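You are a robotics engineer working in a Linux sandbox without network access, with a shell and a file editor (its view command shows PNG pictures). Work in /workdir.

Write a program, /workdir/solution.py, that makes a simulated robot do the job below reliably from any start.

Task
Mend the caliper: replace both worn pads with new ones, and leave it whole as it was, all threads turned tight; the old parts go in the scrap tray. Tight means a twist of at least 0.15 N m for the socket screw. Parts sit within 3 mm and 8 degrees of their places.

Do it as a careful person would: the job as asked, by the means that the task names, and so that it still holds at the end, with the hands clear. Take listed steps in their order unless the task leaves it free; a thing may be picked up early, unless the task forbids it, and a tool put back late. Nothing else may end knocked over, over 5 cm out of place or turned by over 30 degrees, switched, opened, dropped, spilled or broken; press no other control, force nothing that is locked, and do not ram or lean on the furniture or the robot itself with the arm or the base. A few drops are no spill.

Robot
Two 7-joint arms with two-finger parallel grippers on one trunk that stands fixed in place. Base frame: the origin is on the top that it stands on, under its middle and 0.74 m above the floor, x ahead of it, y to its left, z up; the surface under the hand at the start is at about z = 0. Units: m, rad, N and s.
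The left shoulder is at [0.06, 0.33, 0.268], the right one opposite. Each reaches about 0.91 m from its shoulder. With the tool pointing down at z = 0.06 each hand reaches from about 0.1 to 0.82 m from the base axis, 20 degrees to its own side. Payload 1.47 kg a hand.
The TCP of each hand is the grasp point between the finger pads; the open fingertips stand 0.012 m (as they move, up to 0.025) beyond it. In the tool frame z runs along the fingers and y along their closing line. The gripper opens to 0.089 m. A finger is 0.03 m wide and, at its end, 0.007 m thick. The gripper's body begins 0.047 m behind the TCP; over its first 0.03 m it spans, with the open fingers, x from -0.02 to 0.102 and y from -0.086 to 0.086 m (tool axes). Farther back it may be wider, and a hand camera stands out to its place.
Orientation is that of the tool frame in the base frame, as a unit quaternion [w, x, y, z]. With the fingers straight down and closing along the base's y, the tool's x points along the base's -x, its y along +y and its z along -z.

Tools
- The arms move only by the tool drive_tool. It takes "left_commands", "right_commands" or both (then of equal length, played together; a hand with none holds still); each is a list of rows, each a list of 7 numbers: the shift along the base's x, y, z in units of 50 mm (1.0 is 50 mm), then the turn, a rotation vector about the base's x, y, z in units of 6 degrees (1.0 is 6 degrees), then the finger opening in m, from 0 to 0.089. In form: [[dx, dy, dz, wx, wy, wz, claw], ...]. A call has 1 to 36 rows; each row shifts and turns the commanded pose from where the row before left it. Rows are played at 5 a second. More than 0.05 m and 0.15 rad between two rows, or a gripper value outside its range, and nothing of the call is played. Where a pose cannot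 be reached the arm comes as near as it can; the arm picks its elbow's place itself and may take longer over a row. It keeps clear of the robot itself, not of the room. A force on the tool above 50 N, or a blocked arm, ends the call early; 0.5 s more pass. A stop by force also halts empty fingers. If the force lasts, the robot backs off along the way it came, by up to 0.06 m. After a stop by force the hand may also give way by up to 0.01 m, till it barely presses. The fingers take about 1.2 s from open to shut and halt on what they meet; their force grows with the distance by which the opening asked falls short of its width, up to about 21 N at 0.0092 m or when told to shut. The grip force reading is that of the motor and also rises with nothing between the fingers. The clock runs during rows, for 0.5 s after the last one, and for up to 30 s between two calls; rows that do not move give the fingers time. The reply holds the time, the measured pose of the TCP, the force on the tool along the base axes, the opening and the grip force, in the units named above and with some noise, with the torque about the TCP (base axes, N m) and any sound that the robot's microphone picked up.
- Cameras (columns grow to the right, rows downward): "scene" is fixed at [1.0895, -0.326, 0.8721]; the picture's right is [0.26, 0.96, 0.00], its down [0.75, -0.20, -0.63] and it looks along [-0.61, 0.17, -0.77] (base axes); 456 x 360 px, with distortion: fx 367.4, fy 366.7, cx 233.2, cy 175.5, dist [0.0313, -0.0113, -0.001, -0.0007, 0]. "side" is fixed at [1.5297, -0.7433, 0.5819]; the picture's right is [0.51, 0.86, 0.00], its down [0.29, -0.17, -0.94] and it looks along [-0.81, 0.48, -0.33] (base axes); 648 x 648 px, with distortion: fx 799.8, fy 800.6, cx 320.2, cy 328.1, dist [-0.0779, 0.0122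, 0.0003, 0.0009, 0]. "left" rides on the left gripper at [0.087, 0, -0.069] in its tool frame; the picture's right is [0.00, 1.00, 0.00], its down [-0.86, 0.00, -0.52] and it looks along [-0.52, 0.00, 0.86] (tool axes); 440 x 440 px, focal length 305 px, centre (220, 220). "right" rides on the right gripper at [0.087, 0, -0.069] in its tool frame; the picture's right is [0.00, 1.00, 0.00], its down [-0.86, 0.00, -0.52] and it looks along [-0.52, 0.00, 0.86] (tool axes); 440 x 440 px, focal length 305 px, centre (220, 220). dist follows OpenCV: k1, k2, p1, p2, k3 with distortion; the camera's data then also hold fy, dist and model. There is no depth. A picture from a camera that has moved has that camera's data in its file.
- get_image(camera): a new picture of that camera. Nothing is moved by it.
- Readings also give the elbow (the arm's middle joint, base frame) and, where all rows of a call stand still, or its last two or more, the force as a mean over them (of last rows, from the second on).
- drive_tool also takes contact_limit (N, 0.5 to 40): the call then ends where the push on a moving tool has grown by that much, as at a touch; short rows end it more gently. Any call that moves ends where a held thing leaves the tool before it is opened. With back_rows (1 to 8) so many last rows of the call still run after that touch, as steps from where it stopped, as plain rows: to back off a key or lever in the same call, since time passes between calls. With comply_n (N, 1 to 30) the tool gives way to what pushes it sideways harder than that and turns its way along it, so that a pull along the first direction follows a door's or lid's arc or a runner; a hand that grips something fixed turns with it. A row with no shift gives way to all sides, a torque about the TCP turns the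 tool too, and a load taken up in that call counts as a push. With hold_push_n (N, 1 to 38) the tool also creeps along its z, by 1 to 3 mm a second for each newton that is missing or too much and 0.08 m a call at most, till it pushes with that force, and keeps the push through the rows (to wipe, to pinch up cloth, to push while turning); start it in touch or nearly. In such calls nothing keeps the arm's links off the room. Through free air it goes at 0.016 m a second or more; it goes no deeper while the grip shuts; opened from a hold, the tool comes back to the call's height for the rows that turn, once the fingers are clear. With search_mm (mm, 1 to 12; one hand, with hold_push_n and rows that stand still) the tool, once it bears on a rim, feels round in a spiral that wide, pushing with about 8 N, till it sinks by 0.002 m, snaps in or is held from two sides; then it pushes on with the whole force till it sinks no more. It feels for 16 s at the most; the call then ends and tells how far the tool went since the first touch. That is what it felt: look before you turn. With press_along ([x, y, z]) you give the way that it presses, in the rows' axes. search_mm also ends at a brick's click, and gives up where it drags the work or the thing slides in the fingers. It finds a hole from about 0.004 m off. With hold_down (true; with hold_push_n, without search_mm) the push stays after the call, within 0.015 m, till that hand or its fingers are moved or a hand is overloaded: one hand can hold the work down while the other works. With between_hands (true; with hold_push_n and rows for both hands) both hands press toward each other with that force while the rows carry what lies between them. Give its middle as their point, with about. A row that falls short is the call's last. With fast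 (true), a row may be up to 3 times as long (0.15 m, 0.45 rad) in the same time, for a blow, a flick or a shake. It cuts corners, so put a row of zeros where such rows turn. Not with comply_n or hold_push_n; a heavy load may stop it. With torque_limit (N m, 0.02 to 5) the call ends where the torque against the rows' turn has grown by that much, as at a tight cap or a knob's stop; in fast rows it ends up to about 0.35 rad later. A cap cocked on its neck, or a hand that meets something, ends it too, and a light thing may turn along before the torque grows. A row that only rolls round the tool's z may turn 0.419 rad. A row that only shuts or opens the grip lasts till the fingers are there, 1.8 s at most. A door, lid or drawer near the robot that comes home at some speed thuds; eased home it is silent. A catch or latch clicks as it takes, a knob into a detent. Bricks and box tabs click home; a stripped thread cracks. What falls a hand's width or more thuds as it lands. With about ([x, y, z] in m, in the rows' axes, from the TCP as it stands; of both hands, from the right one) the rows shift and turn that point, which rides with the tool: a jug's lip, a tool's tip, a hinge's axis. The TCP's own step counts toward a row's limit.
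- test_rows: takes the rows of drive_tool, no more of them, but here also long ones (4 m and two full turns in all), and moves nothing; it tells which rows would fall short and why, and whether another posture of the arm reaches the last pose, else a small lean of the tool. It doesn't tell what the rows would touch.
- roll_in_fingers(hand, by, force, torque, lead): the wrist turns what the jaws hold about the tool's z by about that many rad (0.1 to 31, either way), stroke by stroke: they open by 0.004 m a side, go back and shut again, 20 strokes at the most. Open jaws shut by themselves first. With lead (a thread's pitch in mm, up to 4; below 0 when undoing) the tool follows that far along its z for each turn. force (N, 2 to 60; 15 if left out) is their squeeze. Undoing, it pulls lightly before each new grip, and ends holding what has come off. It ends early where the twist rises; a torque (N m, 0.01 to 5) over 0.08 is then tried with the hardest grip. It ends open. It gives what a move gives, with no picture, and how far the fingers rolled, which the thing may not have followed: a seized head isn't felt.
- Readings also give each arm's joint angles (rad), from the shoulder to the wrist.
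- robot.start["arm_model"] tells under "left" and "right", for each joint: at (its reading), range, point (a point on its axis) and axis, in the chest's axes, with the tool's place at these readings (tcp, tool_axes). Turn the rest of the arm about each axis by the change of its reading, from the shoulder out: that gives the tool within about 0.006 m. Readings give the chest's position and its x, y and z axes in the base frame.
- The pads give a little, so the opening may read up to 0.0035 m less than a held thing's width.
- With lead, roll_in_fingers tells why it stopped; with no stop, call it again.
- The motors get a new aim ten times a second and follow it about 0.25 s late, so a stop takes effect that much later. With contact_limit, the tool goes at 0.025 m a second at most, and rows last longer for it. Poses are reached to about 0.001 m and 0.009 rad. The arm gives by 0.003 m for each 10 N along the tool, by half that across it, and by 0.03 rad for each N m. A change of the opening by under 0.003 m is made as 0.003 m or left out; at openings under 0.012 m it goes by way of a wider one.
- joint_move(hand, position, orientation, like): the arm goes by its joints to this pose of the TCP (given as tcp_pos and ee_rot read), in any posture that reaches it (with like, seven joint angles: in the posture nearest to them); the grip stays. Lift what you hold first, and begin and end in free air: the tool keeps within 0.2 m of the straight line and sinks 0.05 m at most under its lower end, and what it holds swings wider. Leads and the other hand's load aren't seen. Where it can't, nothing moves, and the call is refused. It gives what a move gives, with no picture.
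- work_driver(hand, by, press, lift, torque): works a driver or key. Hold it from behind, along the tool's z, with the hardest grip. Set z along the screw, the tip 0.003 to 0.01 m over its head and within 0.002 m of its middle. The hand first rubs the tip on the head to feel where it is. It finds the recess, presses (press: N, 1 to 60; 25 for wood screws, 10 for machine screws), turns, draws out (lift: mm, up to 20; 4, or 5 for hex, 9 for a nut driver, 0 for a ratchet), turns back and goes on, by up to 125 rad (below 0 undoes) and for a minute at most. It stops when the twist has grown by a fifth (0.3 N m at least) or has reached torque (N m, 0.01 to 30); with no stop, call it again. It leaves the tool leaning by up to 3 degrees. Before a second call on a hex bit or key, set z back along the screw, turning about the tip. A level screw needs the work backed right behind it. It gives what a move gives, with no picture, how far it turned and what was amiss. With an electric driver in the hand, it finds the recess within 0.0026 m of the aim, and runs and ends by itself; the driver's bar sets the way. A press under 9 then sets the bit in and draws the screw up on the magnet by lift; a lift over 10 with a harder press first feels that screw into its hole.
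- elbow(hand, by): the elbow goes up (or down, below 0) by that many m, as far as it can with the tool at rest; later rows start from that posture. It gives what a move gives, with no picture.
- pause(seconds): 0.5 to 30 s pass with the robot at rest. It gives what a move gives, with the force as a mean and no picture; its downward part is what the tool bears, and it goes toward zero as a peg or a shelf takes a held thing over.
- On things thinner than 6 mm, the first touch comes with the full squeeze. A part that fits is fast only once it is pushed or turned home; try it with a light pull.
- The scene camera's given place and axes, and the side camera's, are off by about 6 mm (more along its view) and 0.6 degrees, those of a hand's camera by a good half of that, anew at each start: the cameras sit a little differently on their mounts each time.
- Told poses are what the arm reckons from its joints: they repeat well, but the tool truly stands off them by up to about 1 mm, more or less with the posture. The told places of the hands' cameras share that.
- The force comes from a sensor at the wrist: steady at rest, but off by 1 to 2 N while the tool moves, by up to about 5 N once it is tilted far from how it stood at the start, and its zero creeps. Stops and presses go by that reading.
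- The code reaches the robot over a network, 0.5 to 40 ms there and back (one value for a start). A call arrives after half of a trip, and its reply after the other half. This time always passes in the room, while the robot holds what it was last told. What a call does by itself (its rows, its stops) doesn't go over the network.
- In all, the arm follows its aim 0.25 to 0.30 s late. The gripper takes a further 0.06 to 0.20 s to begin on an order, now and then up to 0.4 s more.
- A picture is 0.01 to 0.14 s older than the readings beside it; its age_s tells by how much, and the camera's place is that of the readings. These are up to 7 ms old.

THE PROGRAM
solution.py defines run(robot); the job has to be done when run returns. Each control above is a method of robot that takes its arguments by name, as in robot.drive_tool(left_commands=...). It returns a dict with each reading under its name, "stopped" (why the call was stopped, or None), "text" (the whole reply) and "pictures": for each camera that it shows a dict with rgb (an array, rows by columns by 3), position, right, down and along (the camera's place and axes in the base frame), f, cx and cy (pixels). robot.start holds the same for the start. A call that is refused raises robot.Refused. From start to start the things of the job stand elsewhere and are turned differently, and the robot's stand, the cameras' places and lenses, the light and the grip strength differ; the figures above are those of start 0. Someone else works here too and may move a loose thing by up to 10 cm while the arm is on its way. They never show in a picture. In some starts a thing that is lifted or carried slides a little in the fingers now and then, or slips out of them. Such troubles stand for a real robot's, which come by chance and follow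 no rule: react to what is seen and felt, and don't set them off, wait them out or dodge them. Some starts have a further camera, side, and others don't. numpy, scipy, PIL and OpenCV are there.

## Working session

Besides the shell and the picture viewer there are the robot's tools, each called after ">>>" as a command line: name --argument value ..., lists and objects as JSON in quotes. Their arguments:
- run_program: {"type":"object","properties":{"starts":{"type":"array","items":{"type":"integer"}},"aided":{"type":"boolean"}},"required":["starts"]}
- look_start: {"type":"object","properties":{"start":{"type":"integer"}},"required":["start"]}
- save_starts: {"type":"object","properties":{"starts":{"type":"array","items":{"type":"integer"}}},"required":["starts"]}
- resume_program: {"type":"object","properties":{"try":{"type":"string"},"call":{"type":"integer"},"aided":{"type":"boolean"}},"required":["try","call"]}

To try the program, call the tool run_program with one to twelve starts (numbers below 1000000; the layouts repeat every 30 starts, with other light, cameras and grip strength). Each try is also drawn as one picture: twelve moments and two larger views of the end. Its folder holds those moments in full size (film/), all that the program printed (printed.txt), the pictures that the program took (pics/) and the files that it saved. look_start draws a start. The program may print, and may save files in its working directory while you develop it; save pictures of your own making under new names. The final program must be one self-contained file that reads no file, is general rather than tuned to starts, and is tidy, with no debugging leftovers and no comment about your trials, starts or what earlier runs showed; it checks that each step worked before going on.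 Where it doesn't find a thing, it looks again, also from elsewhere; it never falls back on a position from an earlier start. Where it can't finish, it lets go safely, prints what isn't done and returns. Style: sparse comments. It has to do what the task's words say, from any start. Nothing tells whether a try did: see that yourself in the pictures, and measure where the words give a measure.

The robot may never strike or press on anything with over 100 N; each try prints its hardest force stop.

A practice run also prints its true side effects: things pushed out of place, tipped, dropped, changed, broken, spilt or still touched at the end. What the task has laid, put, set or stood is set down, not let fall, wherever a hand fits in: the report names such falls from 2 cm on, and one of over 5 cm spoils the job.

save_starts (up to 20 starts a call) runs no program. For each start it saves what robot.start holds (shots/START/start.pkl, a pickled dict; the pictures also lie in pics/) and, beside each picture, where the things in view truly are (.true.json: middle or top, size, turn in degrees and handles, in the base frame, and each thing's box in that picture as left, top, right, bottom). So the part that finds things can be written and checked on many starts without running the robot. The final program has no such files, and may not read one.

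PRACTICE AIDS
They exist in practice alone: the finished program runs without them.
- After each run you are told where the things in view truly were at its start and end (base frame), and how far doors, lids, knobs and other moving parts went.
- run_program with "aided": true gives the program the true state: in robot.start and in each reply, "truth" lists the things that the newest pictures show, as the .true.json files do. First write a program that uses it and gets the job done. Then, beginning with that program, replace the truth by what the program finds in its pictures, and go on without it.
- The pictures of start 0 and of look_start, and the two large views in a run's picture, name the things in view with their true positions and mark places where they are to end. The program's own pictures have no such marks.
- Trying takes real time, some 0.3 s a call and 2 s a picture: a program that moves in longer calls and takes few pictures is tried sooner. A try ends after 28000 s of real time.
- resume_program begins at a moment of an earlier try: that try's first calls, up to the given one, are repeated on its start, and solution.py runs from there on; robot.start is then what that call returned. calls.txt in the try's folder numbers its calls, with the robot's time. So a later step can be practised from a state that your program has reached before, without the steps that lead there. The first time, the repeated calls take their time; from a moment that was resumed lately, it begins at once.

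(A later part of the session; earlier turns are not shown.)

```bash
cd /workdir && cat src/10_head.py src/20_shapes.py
```

```text
"""Replaces both brake pads of a caliper: screws, bar, springs and pads out, then all back in."""
import copy
import itertools
from collections import namedtuple
from contextlib import suppress
from functools import cache, cached_property, partial

import cv2
import numpy as np
from scipy.optimize import least_squares
from scipy.spatial.transform import Rotation

X, Y, Z = np.eye(3)
MM = 0.001
rad = np.radians
norm = np.linalg.norm


# ---------------------------------------------------------------- poses

def turn(vector):
    return cv2.Rodrigues(np.asarray(vector, float))[0]


def turn_of(R):
    return cv2.Rodrigues(np.ascontiguousarray(R[:3, :3]))[0].ravel()


def pose(p=(0, 0, 0), R=None):
    T = np.eye(4)
    T[:3, 3] = p
    if R is not None:
        T[:3, :3] = R
    return T


def spin(vector):
    return pose(R=turn(vector))


def flat(x, y, yaw, z=0.0):
    return pose((x, y, z), turn(Z * yaw))


def inv(T):
    return pose(-T[:3, :3].T @ T[:3, 3], T[:3, :3].T)


def at(T, points):
    return np.asarray(points, float) @ T[:3, :3].T + T[:3, 3]


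def yaw_of(T):
    return np.arctan2(T[1, 0], T[0, 0])


def wrap(angle):
    return (angle + np.pi) % (2 * np.pi) - np.pi


def nudged(T, twist):
    """T shifted by twist[:3] and turned by twist[3:] about its own origin, in the outer axes."""
    return pose(T[:3, 3] + twist[:3], turn(twist[3:]) @ T[:3, :3])


def gap_between(A, B):
    return np.r_[B[:3, 3] - A[:3, 3], turn_of(B[:3, :3] @ A[:3, :3].T)]


def raised(T, height):
    return pose(Z * height) @ T


def upright(T):
    return T[2, 2] > np.cos(rad(12))


DOWN = np.diag([-1.0, 1.0, -1.0, 1.0])
CORNERS = np.array(list(itertools.product((-1, 1), repeat=3)))


def box(x0, x1, y0, y1, z0, z1):
    """A box from its bounds in mm, as (pose of its middle, half sizes)."""
    lo, hi = np.array([x0, y0, z0]) * MM, np.array([x1, y1, z1]) * MM
    return pose((lo + hi) / 2), np.abs(hi - lo) / 2


def placed(T, boxes):
    return [(T @ B, half) for B, half in boxes]


def grown(boxes, margin):
    return [(B, half + margin) for B, half in boxes]


def in_boxes(boxes, points):
    """The points in each box's own frame (box, axis, point), and the boxes' half sizes."""
    frames, halves = (np.array(column) for column in zip(*boxes))
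    back = frames[:, :3, :3].transpose(0, 2, 1)
    return back @ np.transpose(points) - back @ frames[:, :3, 3:], halves[..., None]


def clearance(balls, boxes):
    """The least gap between any of the balls (x, y, z, radius) and any of the boxes."""
    points, halves = in_boxes(boxes, balls[:, :3])
    d = np.abs(points) - halves
    return (norm(np.maximum(d, 0), axis=1) + np.minimum(d.max(1), 0) - balls[:, 3]).min()


def hidden(eye, points, boxes):
    """Which points lie behind one of the boxes, seen from eye."""
    local, halves = in_boxes(boxes, np.vstack([eye, points]))
    eye, rays = local[..., :1], local[..., 1:] - local[..., :1] + 1e-12
    halves = np.maximum(halves - 0.6 * MM, 0.1 * MM)
    a, b = (-halves - eye) / rays, (halves - eye) / rays
    near, far = np.minimum(a, b).max(1), np.maximum(a, b).min(1)
    return ((near < far) & (near < 1) & (far > 0)).any(0)


# ---------------------------------------------------------------- shapes (mm)

def line(a, b, count, aside=0.0):
    """Points on a straight edge, each with the edge's direction and how far aside it shows, from wherever it is seen."""
    a, b = np.array(a, float), np.array(b, float)
    along = (b - a) / norm(b - a)
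    return np.c_[np.linspace(a + 1.2 * along, b - 1.2 * along, count), np.tile(np.r_[along, aside], (count, 1))]


def rod(bottom, top, radius, count):
    return np.vstack([line((0, 0, bottom), (0, 0, top), count, aside) for aside in (-radius, radius)])


def outline(corners, counts):
    return np.vstack([line(a, b, n) for a, b, n in zip(corners, corners[1:], counts) if n])


def frame(x, y, z, nx, ny):
    return outline([(-x, -y, z), (x, -y, z), (x, y, z), (-x, y, z), (-x, -y, z)], (nx, ny, nx, ny))


def ring(x, y, z, radius, count=16):
    c, s = np.cos(np.arange(count) * 2 * np.pi / count), np.sin(np.arange(count) * 2 * np.pi / count)
    return np.c_[x + radius * c, y + radius * s, z + 0 * c, -s, c, 0 * c, 0 * c]


def mirrored(axes, *edges):
    edges = np.vstack(edges)
    for axis in axes:
        edges = np.vstack([edges, edges * (1 - 2 * (np.arange(7) % 3 == 'xy'.index(axis)))])
    return edges


def twinned(axes, *blocks):
    blocks = list(blocks)
    for k in (2 * 'xy'.index(axis) for axis in axes):
        blocks += [b[:k] + (-b[k + 1], -b[k]) + b[k + 2:] for b in blocks if b[k] != -b[k + 1]]
    return blocks


# bounds of hue (degrees), saturation and brightness against the bench's
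TINTS = {
    'red': ((-8, 10), (0.42, 2), (0.15, 9)),
    'orange': ((13, 26), (0.55, 2), (0.5, 9)),
    'yellow': ((38, 56), (0.45, 2), (0.6, 9)),
    'wood': ((25, 37), (0.3, 0.65), (0.3, 9)),
    'brown': ((11, 25), (0.42, 0.75), (0.15, 1.05)),
    'blue': ((212, 240), (0.35, 2), (0.12, 9)),
    'slate': ((195, 235), (0.08, 0.4), (0.15, 0.8)),
    'black': ((-99, 399), (-1, 0.3), (-1, 0.62)),
    'white': ((-99, 399), (-1, 0.14), (1.1, 9)),
}
TINT = {name: k for k, name in enumerate(TINTS)}


class Shape:
    """Boxes for clearance and hiding, sharp edges for fitting and coloured dots for searching."""

    def __init__(self, blocks, edges, pitch=8.0):
        self.boxes = [box(*b[:6]) for b in blocks]
        self.edges = np.vstack(edges) * [MM, MM, MM, 1, 1, 1, MM]
        self.corners = np.vstack([at(B, CORNERS * half) for B, half in self.boxes])
        self.middle = (self.corners.min(0) + self.corners.max(0)) / 2
        dots = [np.zeros((0, 4))]
        for b in (b for b in blocks if len(b) > 6):
            lo, hi = np.array(b[0:6:2], float), np.array(b[1:6:2], float)
            counts = np.maximum(np.round((hi - lo) / pitch), 1).astype(int)
            grid = [l + (h - l) * (np.arange(n) + 0.5) / n for l, h, n in zip(lo, hi, counts)]
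            for axis, bound in itertools.product(range(3), (lo, hi)):
                face = grid[:axis] + [[bound[axis]]] + grid[axis + 1:]
                dots.append(list(itertools.product(*face, [TINT[b[6]]])))
        dots = np.vstack(dots)
        self.dots, self.tints = dots[:, :3] * MM, dots[:, 3].astype(int)

    def joined(self, other, T):
        """This shape with another one standing at T in it."""
        both = copy.copy(self)
        both.boxes = self.boxes + placed(T, other.boxes)
        moved = np.c_[at(T, other.edges[:, :3]), other.edges[:, 3:6] @ T[:3, :3].T, other.edges[:, 6]]
        both.edges = np.vstack([self.edges, moved])
        both.dots, both.tints = np.vstack([self.dots, at(T, other.dots)]), np.r_[self.tints, other.tints]
        return both

    def resting(self, T):
        """The pose, turned like T, in which it touches the bench with its middle over the origin."""
        T = pose(R=T[:3, :3]) @ pose(-self.middle)
        return raised(T, -at(T, self.corners)[:, 2].min())

    def lying(self, angle):
        """The resting pose in which it is tipped by that many degrees about its longer level axis."""
        return self.resting(spin((X, Y)[np.ptp(self.corners[:, :2], axis=0).argmax()] * rad(angle)))


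def pad_shape(tint, lining):
    """Origin under the middle of the back plate; the lining faces +y."""
    plate = outline([(0, 2.5, 68), (15, 2.5, 68), (15, 2.5, 52), (52, 2.5, 52), (52, 2.5, 0), (0, 2.5, 0)],
                    (5, 4, 10, 12, 10))
    face = outline([(1, lining, 49), (42, lining, 49), (42, lining, 5), (1, lining, 5)], (8, 6, 4))
    ends = [line((52, -2.5, z), (52, 2.5, z), 4) for z in (2, 50)]
    ends += [line((42, 2.5, z), (42, lining, z), int(lining / 2)) for z in (5, 49)]
    return Shape(
        [(-52, 52, -2.5, 2.5, 0, 52, tint), (-15, 15, -2.5, 2.5, 52, 68, tint), (-42, 42, 2.5, lining, 5, 49)],
        [mirrored('xy', plate), mirrored('x', face, *ends)], 5.0)


# x runs along the pads and y along the bar; the origin is on the bench
CALIPER = Shape(
    twinned('xy', (-127, 127, -80, 80, 0, 6, 'slate'), (-96, 96, -58, 58, 6, 36, 'slate'),
            (-81, 81, 30, 49, 30, 84.5, 'red'), (55, 81, -30, 30, 30, 84.5, 'red'),
            (20, 52, 49, 68, 42, 74, 'red'), (-17, 17, 45, 76, 45, 108.8, 'red'),
            (14, 17, 45, 76, 108.8, 114.6), (-17, 17, 73, 76, 108.8, 114.6),
            (43.2, 54.6, -20.3, 20.3, 40, 85.3), (-43, 43, -9, 9, 30, 72), (66, 76, 33, 43, 84, 100),
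            (101, 119, 53, 71, 0, 14)),
    [mirrored('x', outline([(43.2, -20.3, 85.3), (54.6, -20.3, 85.3), (54.6, 20.3, 85.3), (43.2, 20.3, 85.3),
                            (43.2, -20.3, 85.3)], (5, 14, 5, 14)), line((81.7, -36, 84.1), (81.7, 36, 84.1), 16)),
     mirrored('xy', line((20, 49.5, 84.1), (68, 49.5, 84.1), 10), line((17, 46, 114.6), (17, 74, 114.6), 10)),
     mirrored('y', line((-50, 29.7, 85.1), (50, 29.7, 85.1), 20), line((-13, 76, 114.6), (13, 76, 114.6), 10),
              ring(0, 58, 108.8, 4.7))], 14.0)
BAR = Shape(
    twinned('y', (-12, 12, -71, 71, 0, 11.3, 'black'), (-12, 12, -32, 32, 11.3, 19.5, 'black'),
            (-12, 12, 32, 37, 11.3, 15.4)),
    [mirrored('xy', outline([(0, 32.1, 19.5), (12, 32.1, 19.5), (12, 0, 19.5)], (4, 10)),
              outline([(0, 42, 11.3), (12, 42, 11.3), (12, 71, 11.3), (0, 71, 11.3)], (4, 8, 4)),
              outline([(12, 0, 0), (12, 71, 0), (0, 71, 0)], (12, 4)))])
SCREW = Shape(
    [(-4.6, 4.6, -4.6, 4.6, 0, 8), (-1, 1, -6.4, 6.4, 0, 8), (-2.8, 2.8, -2.8, 2.8, -20, 0)],
    [ring(0, 0, 8, 6.4, 20), ring(0, 0, 0, 6.4, 12), rod(0, 8, 6.4, 3), rod(-20, 0, 3.9, 8)])
SPRING = Shape(
    twinned('x', (-17.6, 17.6, -5.2, 5.2, 0, 18), (17.6, 40, -6.6, 6.6, -0.4, 1.2)),
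    [frame(17.6, 5.25, 18, 10, 4), mirrored('y', line((-17, 5.25, 0), (17, 5.25, 0), 6)),
     mirrored('xy', outline([(17.6, 5.25, 18), (17.6, 5.25, 1.2), (17.6, 6.6, 1.2), (40.1, 6.6, 1.2), (40.1, 0, 1.2)],
                            (5, 0, 7, 3)))])
WORN_PAD, NEW_PAD = pad_shape('brown', 7.5), pad_shape('blue', 13.8)
# origin at the tip; the handle lies along x
KEY = Shape(
    [(-34.5, 34.5, -5, 5, 79, 90), (-31, 31, -8.8, 8.8, 79, 90, 'yellow'), (-31, 31, -5, 5, 75, 95, 'yellow'),
     (-2.6, 2.6, -2.6, 2.6, 0, 75)],
    [frame(31.3, 5.05, 95, 18, 6), rod(1, 60, 3.25, 14),
     mirrored('y', line((-31, 9, 90.4), (31, 9, 90.4), 16), line((-31, 9, 78.7), (31, 9, 78.7), 10),
              line((-31, 5, 74.6), (31, 5, 74.6), 10), line((-2.3, 1.95, 0), (2.3, 1.95, 0), 12)),
     mirrored('x', line((35, -5, 90.4), (35, 5, 90.4), 6), line((35, -5, 78.7), (35, 5, 78.7), 6),
              line((1.95, -2.3, 0), (1.95, 2.3, 0), 12))], 6.0)
HOLDER = Shape(
    [(-65.8, 65.8, -24.9, 24.9, 0, 35.8, 'wood')],
    [frame(65.9, 25, 35.8, 20, 10), frame(65.9, 25, 0, 12, 6),
     ring(-35, 0, 35.8, 5.1, 12), ring(11.4, 0, 35.8, 5.4, 12), ring(47.2, 0, 35.8, 5.4, 12)], 12.0)
RACK = Shape(
    twinned('xy', (-66, 66, 34.7, 48, 0, 25.8, 'wood'), (-66, 66, -14.7, 14.7, 0, 25.8, 'wood'),
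            (54.3, 66, 14.7, 34.7, 0, 25.8, 'wood'), (-66, 66, -48, 48, 0, 5.8)),
    [frame(66.1, 48.1, 25.8, 20, 16), frame(66.1, 48.1, 0, 12, 10),
     mirrored('y', frame(54.3, 10, 25.8, 14, 5) + [0, 24.7, 0, 0, 0, 0, 0])], 12.0)
TRAY = Shape(
    twinned('xy', (-85, 85, -85, 85, 0, 4, 'orange'), (-85, 85, 80, 85, 4, 30, 'orange'),
            (80, 85, -80, 80, 4, 30, 'orange')),
    [frame(85, 85, 30, 20, 20), frame(85, 85, 0, 12, 12)], 22.0)
BOARD = Shape(
    [(-210, 210, 0, 4, 0, 302), (-190, -115, 0, 0, 158, 178, 'red'), (-75, 25, 0, 0, 25, 52, 'red'),
     (72, 88, 0, 0, 25, 95, 'red'), (165, 180, 0, 0, 25, 95, 'red'), (30, 200, 0, 0, 275, 295, 'white'),
     (-200, 200, 0, 0, 132, 148, 'white'), (42, 66, 0, 0, 10, 120, 'white'), (186, 206, 0, 0, 10, 120, 'white')],
    [outline([(-210, 0, 0), (210, 0, 0), (210, 0, 302), (-210, 0, 302), (-210, 0, 0)], (30, 24, 30, 24))], 14.0)
LEAFLET = Shape([(-210, 210, -92, 96, 0, 2), (-3, 3, -20, 80, 0, 120)],
                [line((-210, -92, 0), (210, -92, 0), 2)]).joined(
    BOARD, pose((0, -0.096, 0.003), turn(X * -0.524)))

BAR_SEAT = pose((0, 0, 0.109))
SCREWS_IN_BAR = [pose((0, s * 0.058, 0.011)) for s in (-1, 1)]
SCREW_SEATS = [raised(BAR_SEAT @ T, 0.0075) for T in SCREWS_IN_BAR]
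LOOSE_HEADS = [box(*b) for b in twinned('y', (-8, 8, 50, 66, 11, 30))]
SPRING_SEATS = [pose((0, s * 0.0241, 0.09)) for s in (-1, 1)]
PAD_SEATS = [flat(0, -0.0243, 0, 0.038), flat(0, 0.0243, np.pi, 0.038)]
NEW_PAD_SEATS = [T @ pose(Y * -0.4 * MM) for T in PAD_SEATS]
PADS_IN_RACK = [pose((0, s * 0.0247 - 0.00625, 0.0058), turn(X * -0.075)) for s in (-1, 1)]
KEY_IN_HOLDER = flat(-0.035, 0, np.pi / 2, 0.006)
```

```bash
cd /workdir && cat src/65_keeping.py
```

```text
# ---------------------------------------------------------------- parts that have gone astray

# pairs of faces to pinch: their middle (mm), the axis across them, their distance (mm) and a cost
PAD_FACES = [((0, 0, 61), 0, 30, 0.2), ((0, 0, 61), 1, 5, 0.5), ((0, 0, 34), 2, 68, 0),
             ((-33, 0, 26), 2, 52, 0.5), ((33, 0, 26), 2, 52, 0.5)]
FACES = {
    NEW_PAD: PAD_FACES + [((0, 9, 40), 0, 84, 0)],
    WORN_PAD: PAD_FACES,
    KEY: [((0, 0, 85), 0, 70, 0), ((0, 0, 85), 1, 18, 0), ((-22, 0, 85), 2, 20, 0.5), ((22, 0, 85), 2, 20, 0.5),
          ((0, 0, 55), 0, 6, 2), ((0, 0, 20), 0, 6, 3), ((0, 0, 20), 1, 6, 3)],
    SPRING: [((0, 0, 11), 0, 35, 0), ((0, -3, 16), 0, 35, 0.5), ((0, 3, 16), 0, 35, 0.5), ((0, 0, 12), 1, 10.5, 0.3),
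             ((0, 0, 0.4), 0, 80, 0.3), ((0, 0, 9), 2, 18, 1), ((-32, 0, 0.4), 1, 13, 2), ((32, 0, 0.4), 1, 13, 2)],
    BAR: [((0, 0, 10), 0, 24, 0), ((0, -25, 10), 0, 24, 0.6), ((0, 25, 10), 0, 24, 0.6), ((0, 0, 0), 0, 24, 0.3),
          ((0, 0, 10), 2, 19.5, 0.3), ((-8, 0, 10), 2, 19.5, 0.6), ((8, 0, 10), 2, 19.5, 0.6)],
    SCREW: [((0, 0, 4), 0, 13, 0), ((0, 0, 4), 1, 13, 0), ((0, 0, -15), 0, 8, 3), ((0, 0, -15), 1, 8, 3)],
}
# the ways to lie, in degrees from upright, and the angles to let go at on the way back to upright, the best first
RESTS = {NEW_PAD: (-15, -90, 90), WORN_PAD: (-90, 90), KEY: (86, 180), SPRING: (0, 90, 180), BAR: (0, 90, 180),
         SCREW: (83, 180)}
STOPS = {NEW_PAD: (-90, -50, -18, 90), WORN_PAD: (-90, 90), KEY: (86, -86, 60, -60),
         SPRING: (18, -18, 90, -90, 115, -115), BAR: (35, -35, 125, -125), SCREW: (83, -83, 120, -120)}


def tumbled(shape, middle, angles, step):
    """Poses of a shape with its middle at a point, tipped by each of the angles and facing every way."""
    return [T @ pose(R=shape.lying(angle)[:3, :3]) @ pose(-shape.middle)
            for T in yawed(pose(middle), np.arange(0, 360, step)) for angle in angles]


def leaning(poses, span, step):
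    return [nudged(T, np.r_[0, 0, 0, lean]) for lean in grid(X, Y, span, step) for T in poses]


def propped(T):
    """Poses of the key with its handle about where T has it and its shaft pointing every way."""
    x, y, z = at(T, Z * 0.085)
    return [flat(x, y, yaw_of(T), z) @ spin(Y * pitch) @ spin(X * roll) @ pose(Z * -0.085)
            for pitch in rad(np.arange(-63, 64, 7)) for roll in rad(np.arange(0, 360, 7.5))]


class Keeper(Handler):
    """Finds parts that were dropped or knocked, and gives each part a safe place."""

    def free_places(self, part, angle=0, wide=False):
        """Clear places, each with a cost, for a part tipped by angle or, with None, as it is.

        They lie among the things or, if wide, also between them and the robot, so surely on the bench."""
        centre, cell = self.things['caliper'].pose[:3, 3] * [1, 1, 0], 0.005

        def cells(points):
            return np.clip((points - centre)[..., :2] / cell + 150, 0, 299).astype(np.int32)

        prints = [cells(at(B, CORNERS * half)) for B, half in self.boxes(part)]
        bench = cv2.convexHull(np.vstack(prints + [cells(arm.shoulder) for arm in self.arms if wide]))
        free = cv2.dilate(cv2.fillConvexPoly(np.zeros((300, 300), np.uint8), bench, 1), np.ones((7, 7)))
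        for corners in prints + [cells(at(B, CORNERS * half)) for B, half in TRUNK + ARM_BASES]:
            cv2.fillConvexPoly(free, cv2.convexHull(corners), 0)
        gaps = cv2.distanceTransform(free, cv2.DIST_L2, 5) * cell
        spots, places = centre + grid(X, Y, 0.4, 0.02), []
        rest = part.shape.resting(part.pose if angle is None else flat(0, 0, yaw_of(part.pose)) @ part.shape.lying(angle))
        for swing in rad(np.arange(-180, 180, 30)):
            T = flat(0, 0, swing) @ rest
            under = cells(spots[:, None] + at(T, part.shape.edges[::4, :3]))
            gap = gaps[under[..., 1], under[..., 0]].min(1)
            costs = norm(spots - centre, axis=1) + 12 * np.maximum(0.05 - gap, 0) + 0.05 * abs(swing)
            places += [(costs[k], pose(spots[k]) @ T) for k in np.argsort(costs)[:25] if gap[k] > 0.015]
        return places

    def tray_places(self, tilts):
        """Ways to rest a pad on its lower edge in the tray, tilted so far that it lies down gently."""
        tray = self.things['tray']
        others = [at(t.pose, t.shape.middle) for t in self.things.values() if t.base is tray]
        places = []
        for quarter, face, tilt, back in itertools.product(range(4), (0, 1), tilts, (-0.068, -0.034, 0)):
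            foot = tray.pose @ flat(0, 0, quarter * np.pi / 2, 0.004) @ pose((0, back, 0))
            middle = at(foot, Y * 0.034)
            stacked = any(norm((middle - other)[:2]) < 0.062 for other in others)
            T = foot @ pose(Z * (0.003 + 0.003 * (1 - face) + 0.01 * stacked)) @ spin(X * -rad(tilt))
            cost = max(56 - tilt, 0) / 40 + 0.5 * stacked + 0.4 * (back == -0.034)
            places.append((cost, T @ flat(0, 0, face * np.pi)))
        return places

    def pad_seats(self, pad, base, seats):
        """Those of the seats in base that hold no other pad."""
        pads = [t for t in self.things.values() if t.shape in (NEW_PAD, WORN_PAD) and t is not pad and t.base is base]
        return [seat for seat in seats if all(norm((base.pose @ seat - t.pose)[:3, 3]) > 0.025 for t in pads)]

    def homes(self, part):
        """Where a part may wait: places (cost, pose) by the thing that takes it there, or None for the bench."""
        caliper, tray, holder, rack = (self.things[name] for name in ('caliper', 'tray', 'holder', 'rack'))
        if part.shape is WORN_PAD:
            return {tray: self.tray_places((90, 75, 56, 40, 20))}
        if part.shape is KEY:
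            angles = np.arange(0, 360, 30)
            costs = 1.5 * (angles % 180 > 0) + np.abs(np.sin(rad(angles)))
            return {holder: list(zip(costs, yawed(holder.pose @ KEY_IN_HOLDER, angles)))}
        if part.shape is SCREW:
            return {caliper: [(0, T) for T in yawed(caliper.pose @ part.seats[0][1], np.arange(0, 360, 30))]}
        if part.shape is NEW_PAD:
            slots = PADS_IN_RACK + [spin(Z * np.pi) @ T for T in PADS_IN_RACK]
            return {base: [(0, base.pose @ T) for T in self.pad_seats(part, base, seats)]
                    for base, seats in ((caliper, NEW_PAD_SEATS), (rack, slots))}
        return {None: self.free_places(part)[::4]}

    def stops(self, part):
        """Places to lay a part down another way round, best where the hand can then lean in from its top end."""
        places = []
        for k, angle in enumerate(STOPS[part.shape] + (None,)):
            for cost, T in self.free_places(part, angle, True)[::7]:
                top, heading = at(T, np.array(FACES[part.shape][0][0]) * MM), np.arctan2(T[1, 2], T[0, 2])
                tool = flat(*top[:2], heading, 0.03) @ DOWN @ spin(Y * rad(58)) @ pose(Z * -0.02)
                if part is self.held or norm(gap_between(part.pose, T) / spread_of(100, 100, 50, 55, 55, 55)) > 1:
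                    cramped = self.reaches(tool, GRIPS[part.shape][0]) is None
                    places.append((cost + 6 + 3 * k + 2 * cramped, T))
        return places + [(cost + 2, raised(T, 0.012)) for cost, T in places]

    def set_down(self, base, places):
        """Sets the held part down at the best of the places that its grip allows. True if there was one."""
        entry = 0.054 if base and base.shape is CALIPER else 0.037 if base else 0.02
        to_base = inv(base.pose) if base else np.eye(4)
        for _ in range(4):
            hold, shunned = self.hold, len(self.shunned)
            place = self.plan(self.held, places, [self.grasp._replace(tool=inv(hold))])[1]
            if place is None:
                break
            try:
                self.put(base, to_base @ place, entry, 0.008 if base else 0.014)
                return True
            except Trouble as trouble:
                trace('set_down', trouble)
                if not self.held:
                    raise
                self.rise(0.2, 0.01)
            if self.hold is hold and len(self.shunned) == shunned:
                break
        return False

    def bring_home(self, part):
        """Sets the held part down where it may wait. If the grip does not allow that, it goes on the bench anyhow."""
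        if not any(self.set_down(*home) for home in self.homes(part).items()):
            if not self.set_down(None, self.stops(part)):
                raise Trouble(f'there is no room to set the {part.name} down')
            part.lost = True

    def pinches(self, part):
        """Grips for a part however it lies: on each pair of its faces, as deep as the fingers get there."""
        found, obstacles = [], self.obstacles()
        for point, axis, width, cost in FACES[part.shape]:
            point, width = np.array(point) * MM, width * MM
            claw = min(width + 0.009, OPEN)
            for way, lean, aside in itertools.product((1, -1), rad((0, -15, 15, -30, 30, -42, 42, -54, 54, -64, 64)),
                                                      (0, -7, 7, -11, 11, -13.5, 13.5)):
                y = way * part.pose[:3, axis]
                if abs(y[2]) > 0.75:
                    break
                x = np.cross(y, -Z) / norm(np.cross(y, -Z))
                tips = pose(at(part.pose, point), np.c_[x, y, np.cross(x, y)]) @ spin(Y * lean) @ pose(X * aside * MM)
                depths = (depth for depth in (8, 5, 3, 1.5, 0) if clearance(
                    balls_at(tips @ pose(Z * (depth * MM - tip_at(claw))), hand_balls(claw)), obstacles) > 0.4 * MM)
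                for depth in itertools.islice(depths, 2):
                    tool = inv(part.pose) @ tips @ pose(Z * (depth * MM - tip_at(width)))
                    effort = cost + 0.15 * (8 - depth) + 0.003 * aside ** 2 + 0.3 * abs(lean)
                    found.append(Grip(tool, point, width, claw, effort))
        return found

    def ground(self, points):
        """How high the known things reach over each point."""
        boxes = self.boxes(self.things['leaflet'])
        local, halves = in_boxes(boxes, points)
        tops = np.array([B[2, 3] + np.abs(B[2, :3]) @ half for B, half in boxes])
        return ((np.abs(local[:, :2]) < halves[:, :2]).all(1) * tops[:, None]).max(0)

    def spot(self, part, centre, span, views):
        """The best fit of a part in one of its seats or lying near centre: its merit, edge share, pose and base."""
        shape, others = part.shape, self.boxes()
        props = others + placed(self.things['bar'].pose, LOOSE_HEADS) * (shape is not BAR)
        twins = [t for t in self.things.values() if t.shape is shape and not t.lost]
        single = [view.without(grown([b for t in twins for b in placed(t.pose, shape.boxes)], MM)) for view in views]
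        bare = [view.without(grown(others, 2 * MM)) for view in views]
        shifts = grid(X, Y, span, 0.006)
        shifts[:, 2] = self.ground(centre + shifts)
        starts, fits = [], [(0, 0, part.pose, None)]

        def note(T, share, level, base=None):
            for twin in twins:
                apart = np.abs(at(inv(twin.pose) @ T, shape.middle) - shape.middle)
                if (apart < 0.6 * np.ptp(shape.edges[:, :3], axis=0)).all():
                    twin.pose = T if share > 0.7 else twin.pose
                    return
            points = np.c_[at(T, shape.edges[:, :3]), np.zeros(len(shape.edges))]
            if base or clearance(points, others + [BENCH]) > -0.003 and (level or clearance(points, props) < 0.006):
                score = scan(shape, [T], np.zeros((1, 3)), views if share > 0.7 and not base else single, others, MM)[0]
                fits.append((score + share + 0.05 * bool(base) - 0.2 * (not level), share, T, base))

        for base, seat in part.seats:
            poses = [base.pose @ seat]
            if norm((poses[0][:3, 3] - centre)[:2]) < span + 0.05:
                if shape is KEY:
                    poses = leaning(yawed(poses[0], np.arange(-90, 90, 4)), 0.04, 0.04)
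                _, T = scan(shape, poses, grid(X, Y, MM, MM), views, others)
                note(*refine(shape, T, views, spread_of(1.5, 1.5, 0.7, 2, 0.7, 1.5), others), True, base)
        for angle, on_bench in itertools.product(RESTS[shape], (True, False)):
            some = shifts[(shifts[:, 2] == 0) == on_bench]
            if len(some):
                poses = [T @ shape.lying(angle) for T in yawed(pose(centre), np.arange(0, 360, 12))]
                starts.append(scan(shape, poses, some, bare if on_bench else single, blur=4 * MM))
                _, T = search(shape, starts[-1][1:], single, 0.006, others)
                note(*refine(shape, T, views, STANDING, others), on_bench)
        if max(fit[0] for fit in fits) < 1.25:
            poses = tumbled(shape, at(max(starts, key=lambda start: start[0])[1], shape.middle), range(0, 360, 24), 15)
            cube = np.vstack([grid(X, Y, 0.024, 0.006) + Z * z * MM for z in (-18, -9, 0, 9)])
            starts += [scan(shape, poses, cube, some, blur=4 * MM) for some in [single, views][:1 + bool(twins)]]
            for top, angle in itertools.product([at(t.pose, shape.middle) + Z * 0.01 for t in twins], RESTS[shape]):
                if norm((top - centre)[:2]) < span:
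                    starts.append(scan(shape, tumbled(shape, top, [angle], 6), grid(X, Y, 0.051, 0.003), views, blur=1.5 * MM))
        if norm((part.pose[:3, 3] - centre)[:2]) < 0.1:
            leans = leaning(yawed(part.pose, np.arange(0, 180, 15) if shape is KEY else (0, -15, 15)), 0.4, 0.2)
            falls = np.outer(np.arange(-0.03, part.pose[2, 3] + 0.003, 0.003), -Z)
            starts += [scan(shape, poses, falls, single, others, 4 * MM) for poses in ([part.pose], leans)]
        for _, start in starts:
            note(*climb(shape, start, views, others), False)
        merit, _, T, _ = max(fits, key=lambda fit: fit[0])
        if shape is KEY and 0.45 < merit < 1.25:
            cube = np.vstack([grid(X, Y, 0.006, 0.003) + Z * z * MM for z in range(-21, 22, 7)])
            note(*climb(shape, scan(shape, propped(T), cube, views, others, 2.5 * MM)[1], views, others), False)
        trace('spot', part.name, [(round(float(f[0]), 2), round(float(f[1]), 2)) for f in fits])
        return max(fits, key=lambda fit: fit[0])

    def survey(self, point, distance):
        """Views of a point from three sides. Notes where a falling part has knocked the loose things round it."""
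        views = []
        for _ in range(3):
            views += itertools.islice(filter(None, (self.look(point, distance + more, views) for more in (0, 0.05, 0.1))), 1)
        for thing in self.things.values():
            if thing.base or thing.lost or thing.shape in (CALIPER, LEAFLET) or norm(thing.pose[:3, 3] - point) > 0.17:
                continue
            shape, others = thing.shape, self.boxes(thing)
            _, share = refine(shape, thing.pose, views, IN_PLACE, others)
            if share < 0.5:
                _, T = search(shape, yawed(thing.pose, np.arange(-64, 65, 8)), views, 0.1, others)
                T, better = refine(shape, T, views, STANDING, others)
                trace('survey', thing.name, share, better, gap_between(thing.pose, T))
                if better > max(share + 0.15, 0.5):
                    self.shift(thing, T)
        return views

    def hunt(self, part):
        """Looks for a lost part from several sides, first where it was last and then all round."""
        last, best = at(part.pose, part.shape.middle) * [1, 1, 0], (0.9, 0, None, None)
        self.arm.grip(OPEN)
        for shift in sorted(grid(X, Y, 0.18, 0.18), key=norm):
            merit, _, T, _ = self.spot(part, last + shift, 0.15, self.survey(last + shift + Z * 0.03, 0.32))
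            if merit > 0.75:
                middle = at(T, part.shape.middle)
                fit = self.spot(part, middle * [1, 1, 0], 0.084, self.survey(middle, 0.22))
                best = max(best, fit, key=lambda fit: fit[0])
                trace('hunt', part.name, fit[0], fit[1], fit[3] and fit[3].name, at(fit[2], part.shape.middle), np.round(fit[2][:3, :3].T, 2).tolist())
            if best[0] > 1.25 or best[1] > 0.78:
                break
        if best[2] is None:
            raise Trouble(f'the {part.name} is lost')
        part.pose, part.base, part.lost = best[2], best[3], False
        tray = self.things['tray']
        if part.shape is WORN_PAD and np.abs(at(inv(tray.pose) @ part.pose, part.shape.middle)).max() < 0.07:
            part.base = tray

    def in_order(self, part):
        """Whether a thing is in a seat, or stands where the fingers can take it as usual."""
        if part.base or part.shape not in GRIPS:
            return True
        base, seat = part.seats[0]
        places = [(0, T) for T in yawed(base.pose @ seat, (0, 180))]
        return part.shape in (BAR, SPRING) and upright(part.pose) and self.plan(part, places, GRIPS[part.shape])[0]

    def restore(self, part):
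        """Finds a part if it is lost and, grip by grip, stands it up where it may wait."""
        for _ in range(7):
            if part.lost:
                self.hunt(part)
            if part is not self.held:
                if self.in_order(part):
                    return
                self.take(part, lambda: sum(self.homes(part).values(), self.stops(part)), self.pinches(part))
                self.gauge(self.arm.view())
            self.bring_home(part)
        raise Trouble(f'the {part.name} could not be stood up again')

    def recover(self):
        """Sets down what the hand holds and puts all parts in order."""
        self.rise(np.clip(self.arm.aim[2, 3] + 0.08, 0.2, 0.31), 0.01)
        for part in sorted(self.things.values(), key=lambda part: part is not self.held):
            if part not in self.strays:
                self.restore(part)

    def leave_strays(self):
        """Gives up on worn pads that are out of the caliper but can't be got into the tray. True if there are any."""
        pads = {t for t in self.things.values() if t.shape is WORN_PAD and not t.base} - self.strays - {self.held}
        self.strays |= pads
        return bool(pads)
```

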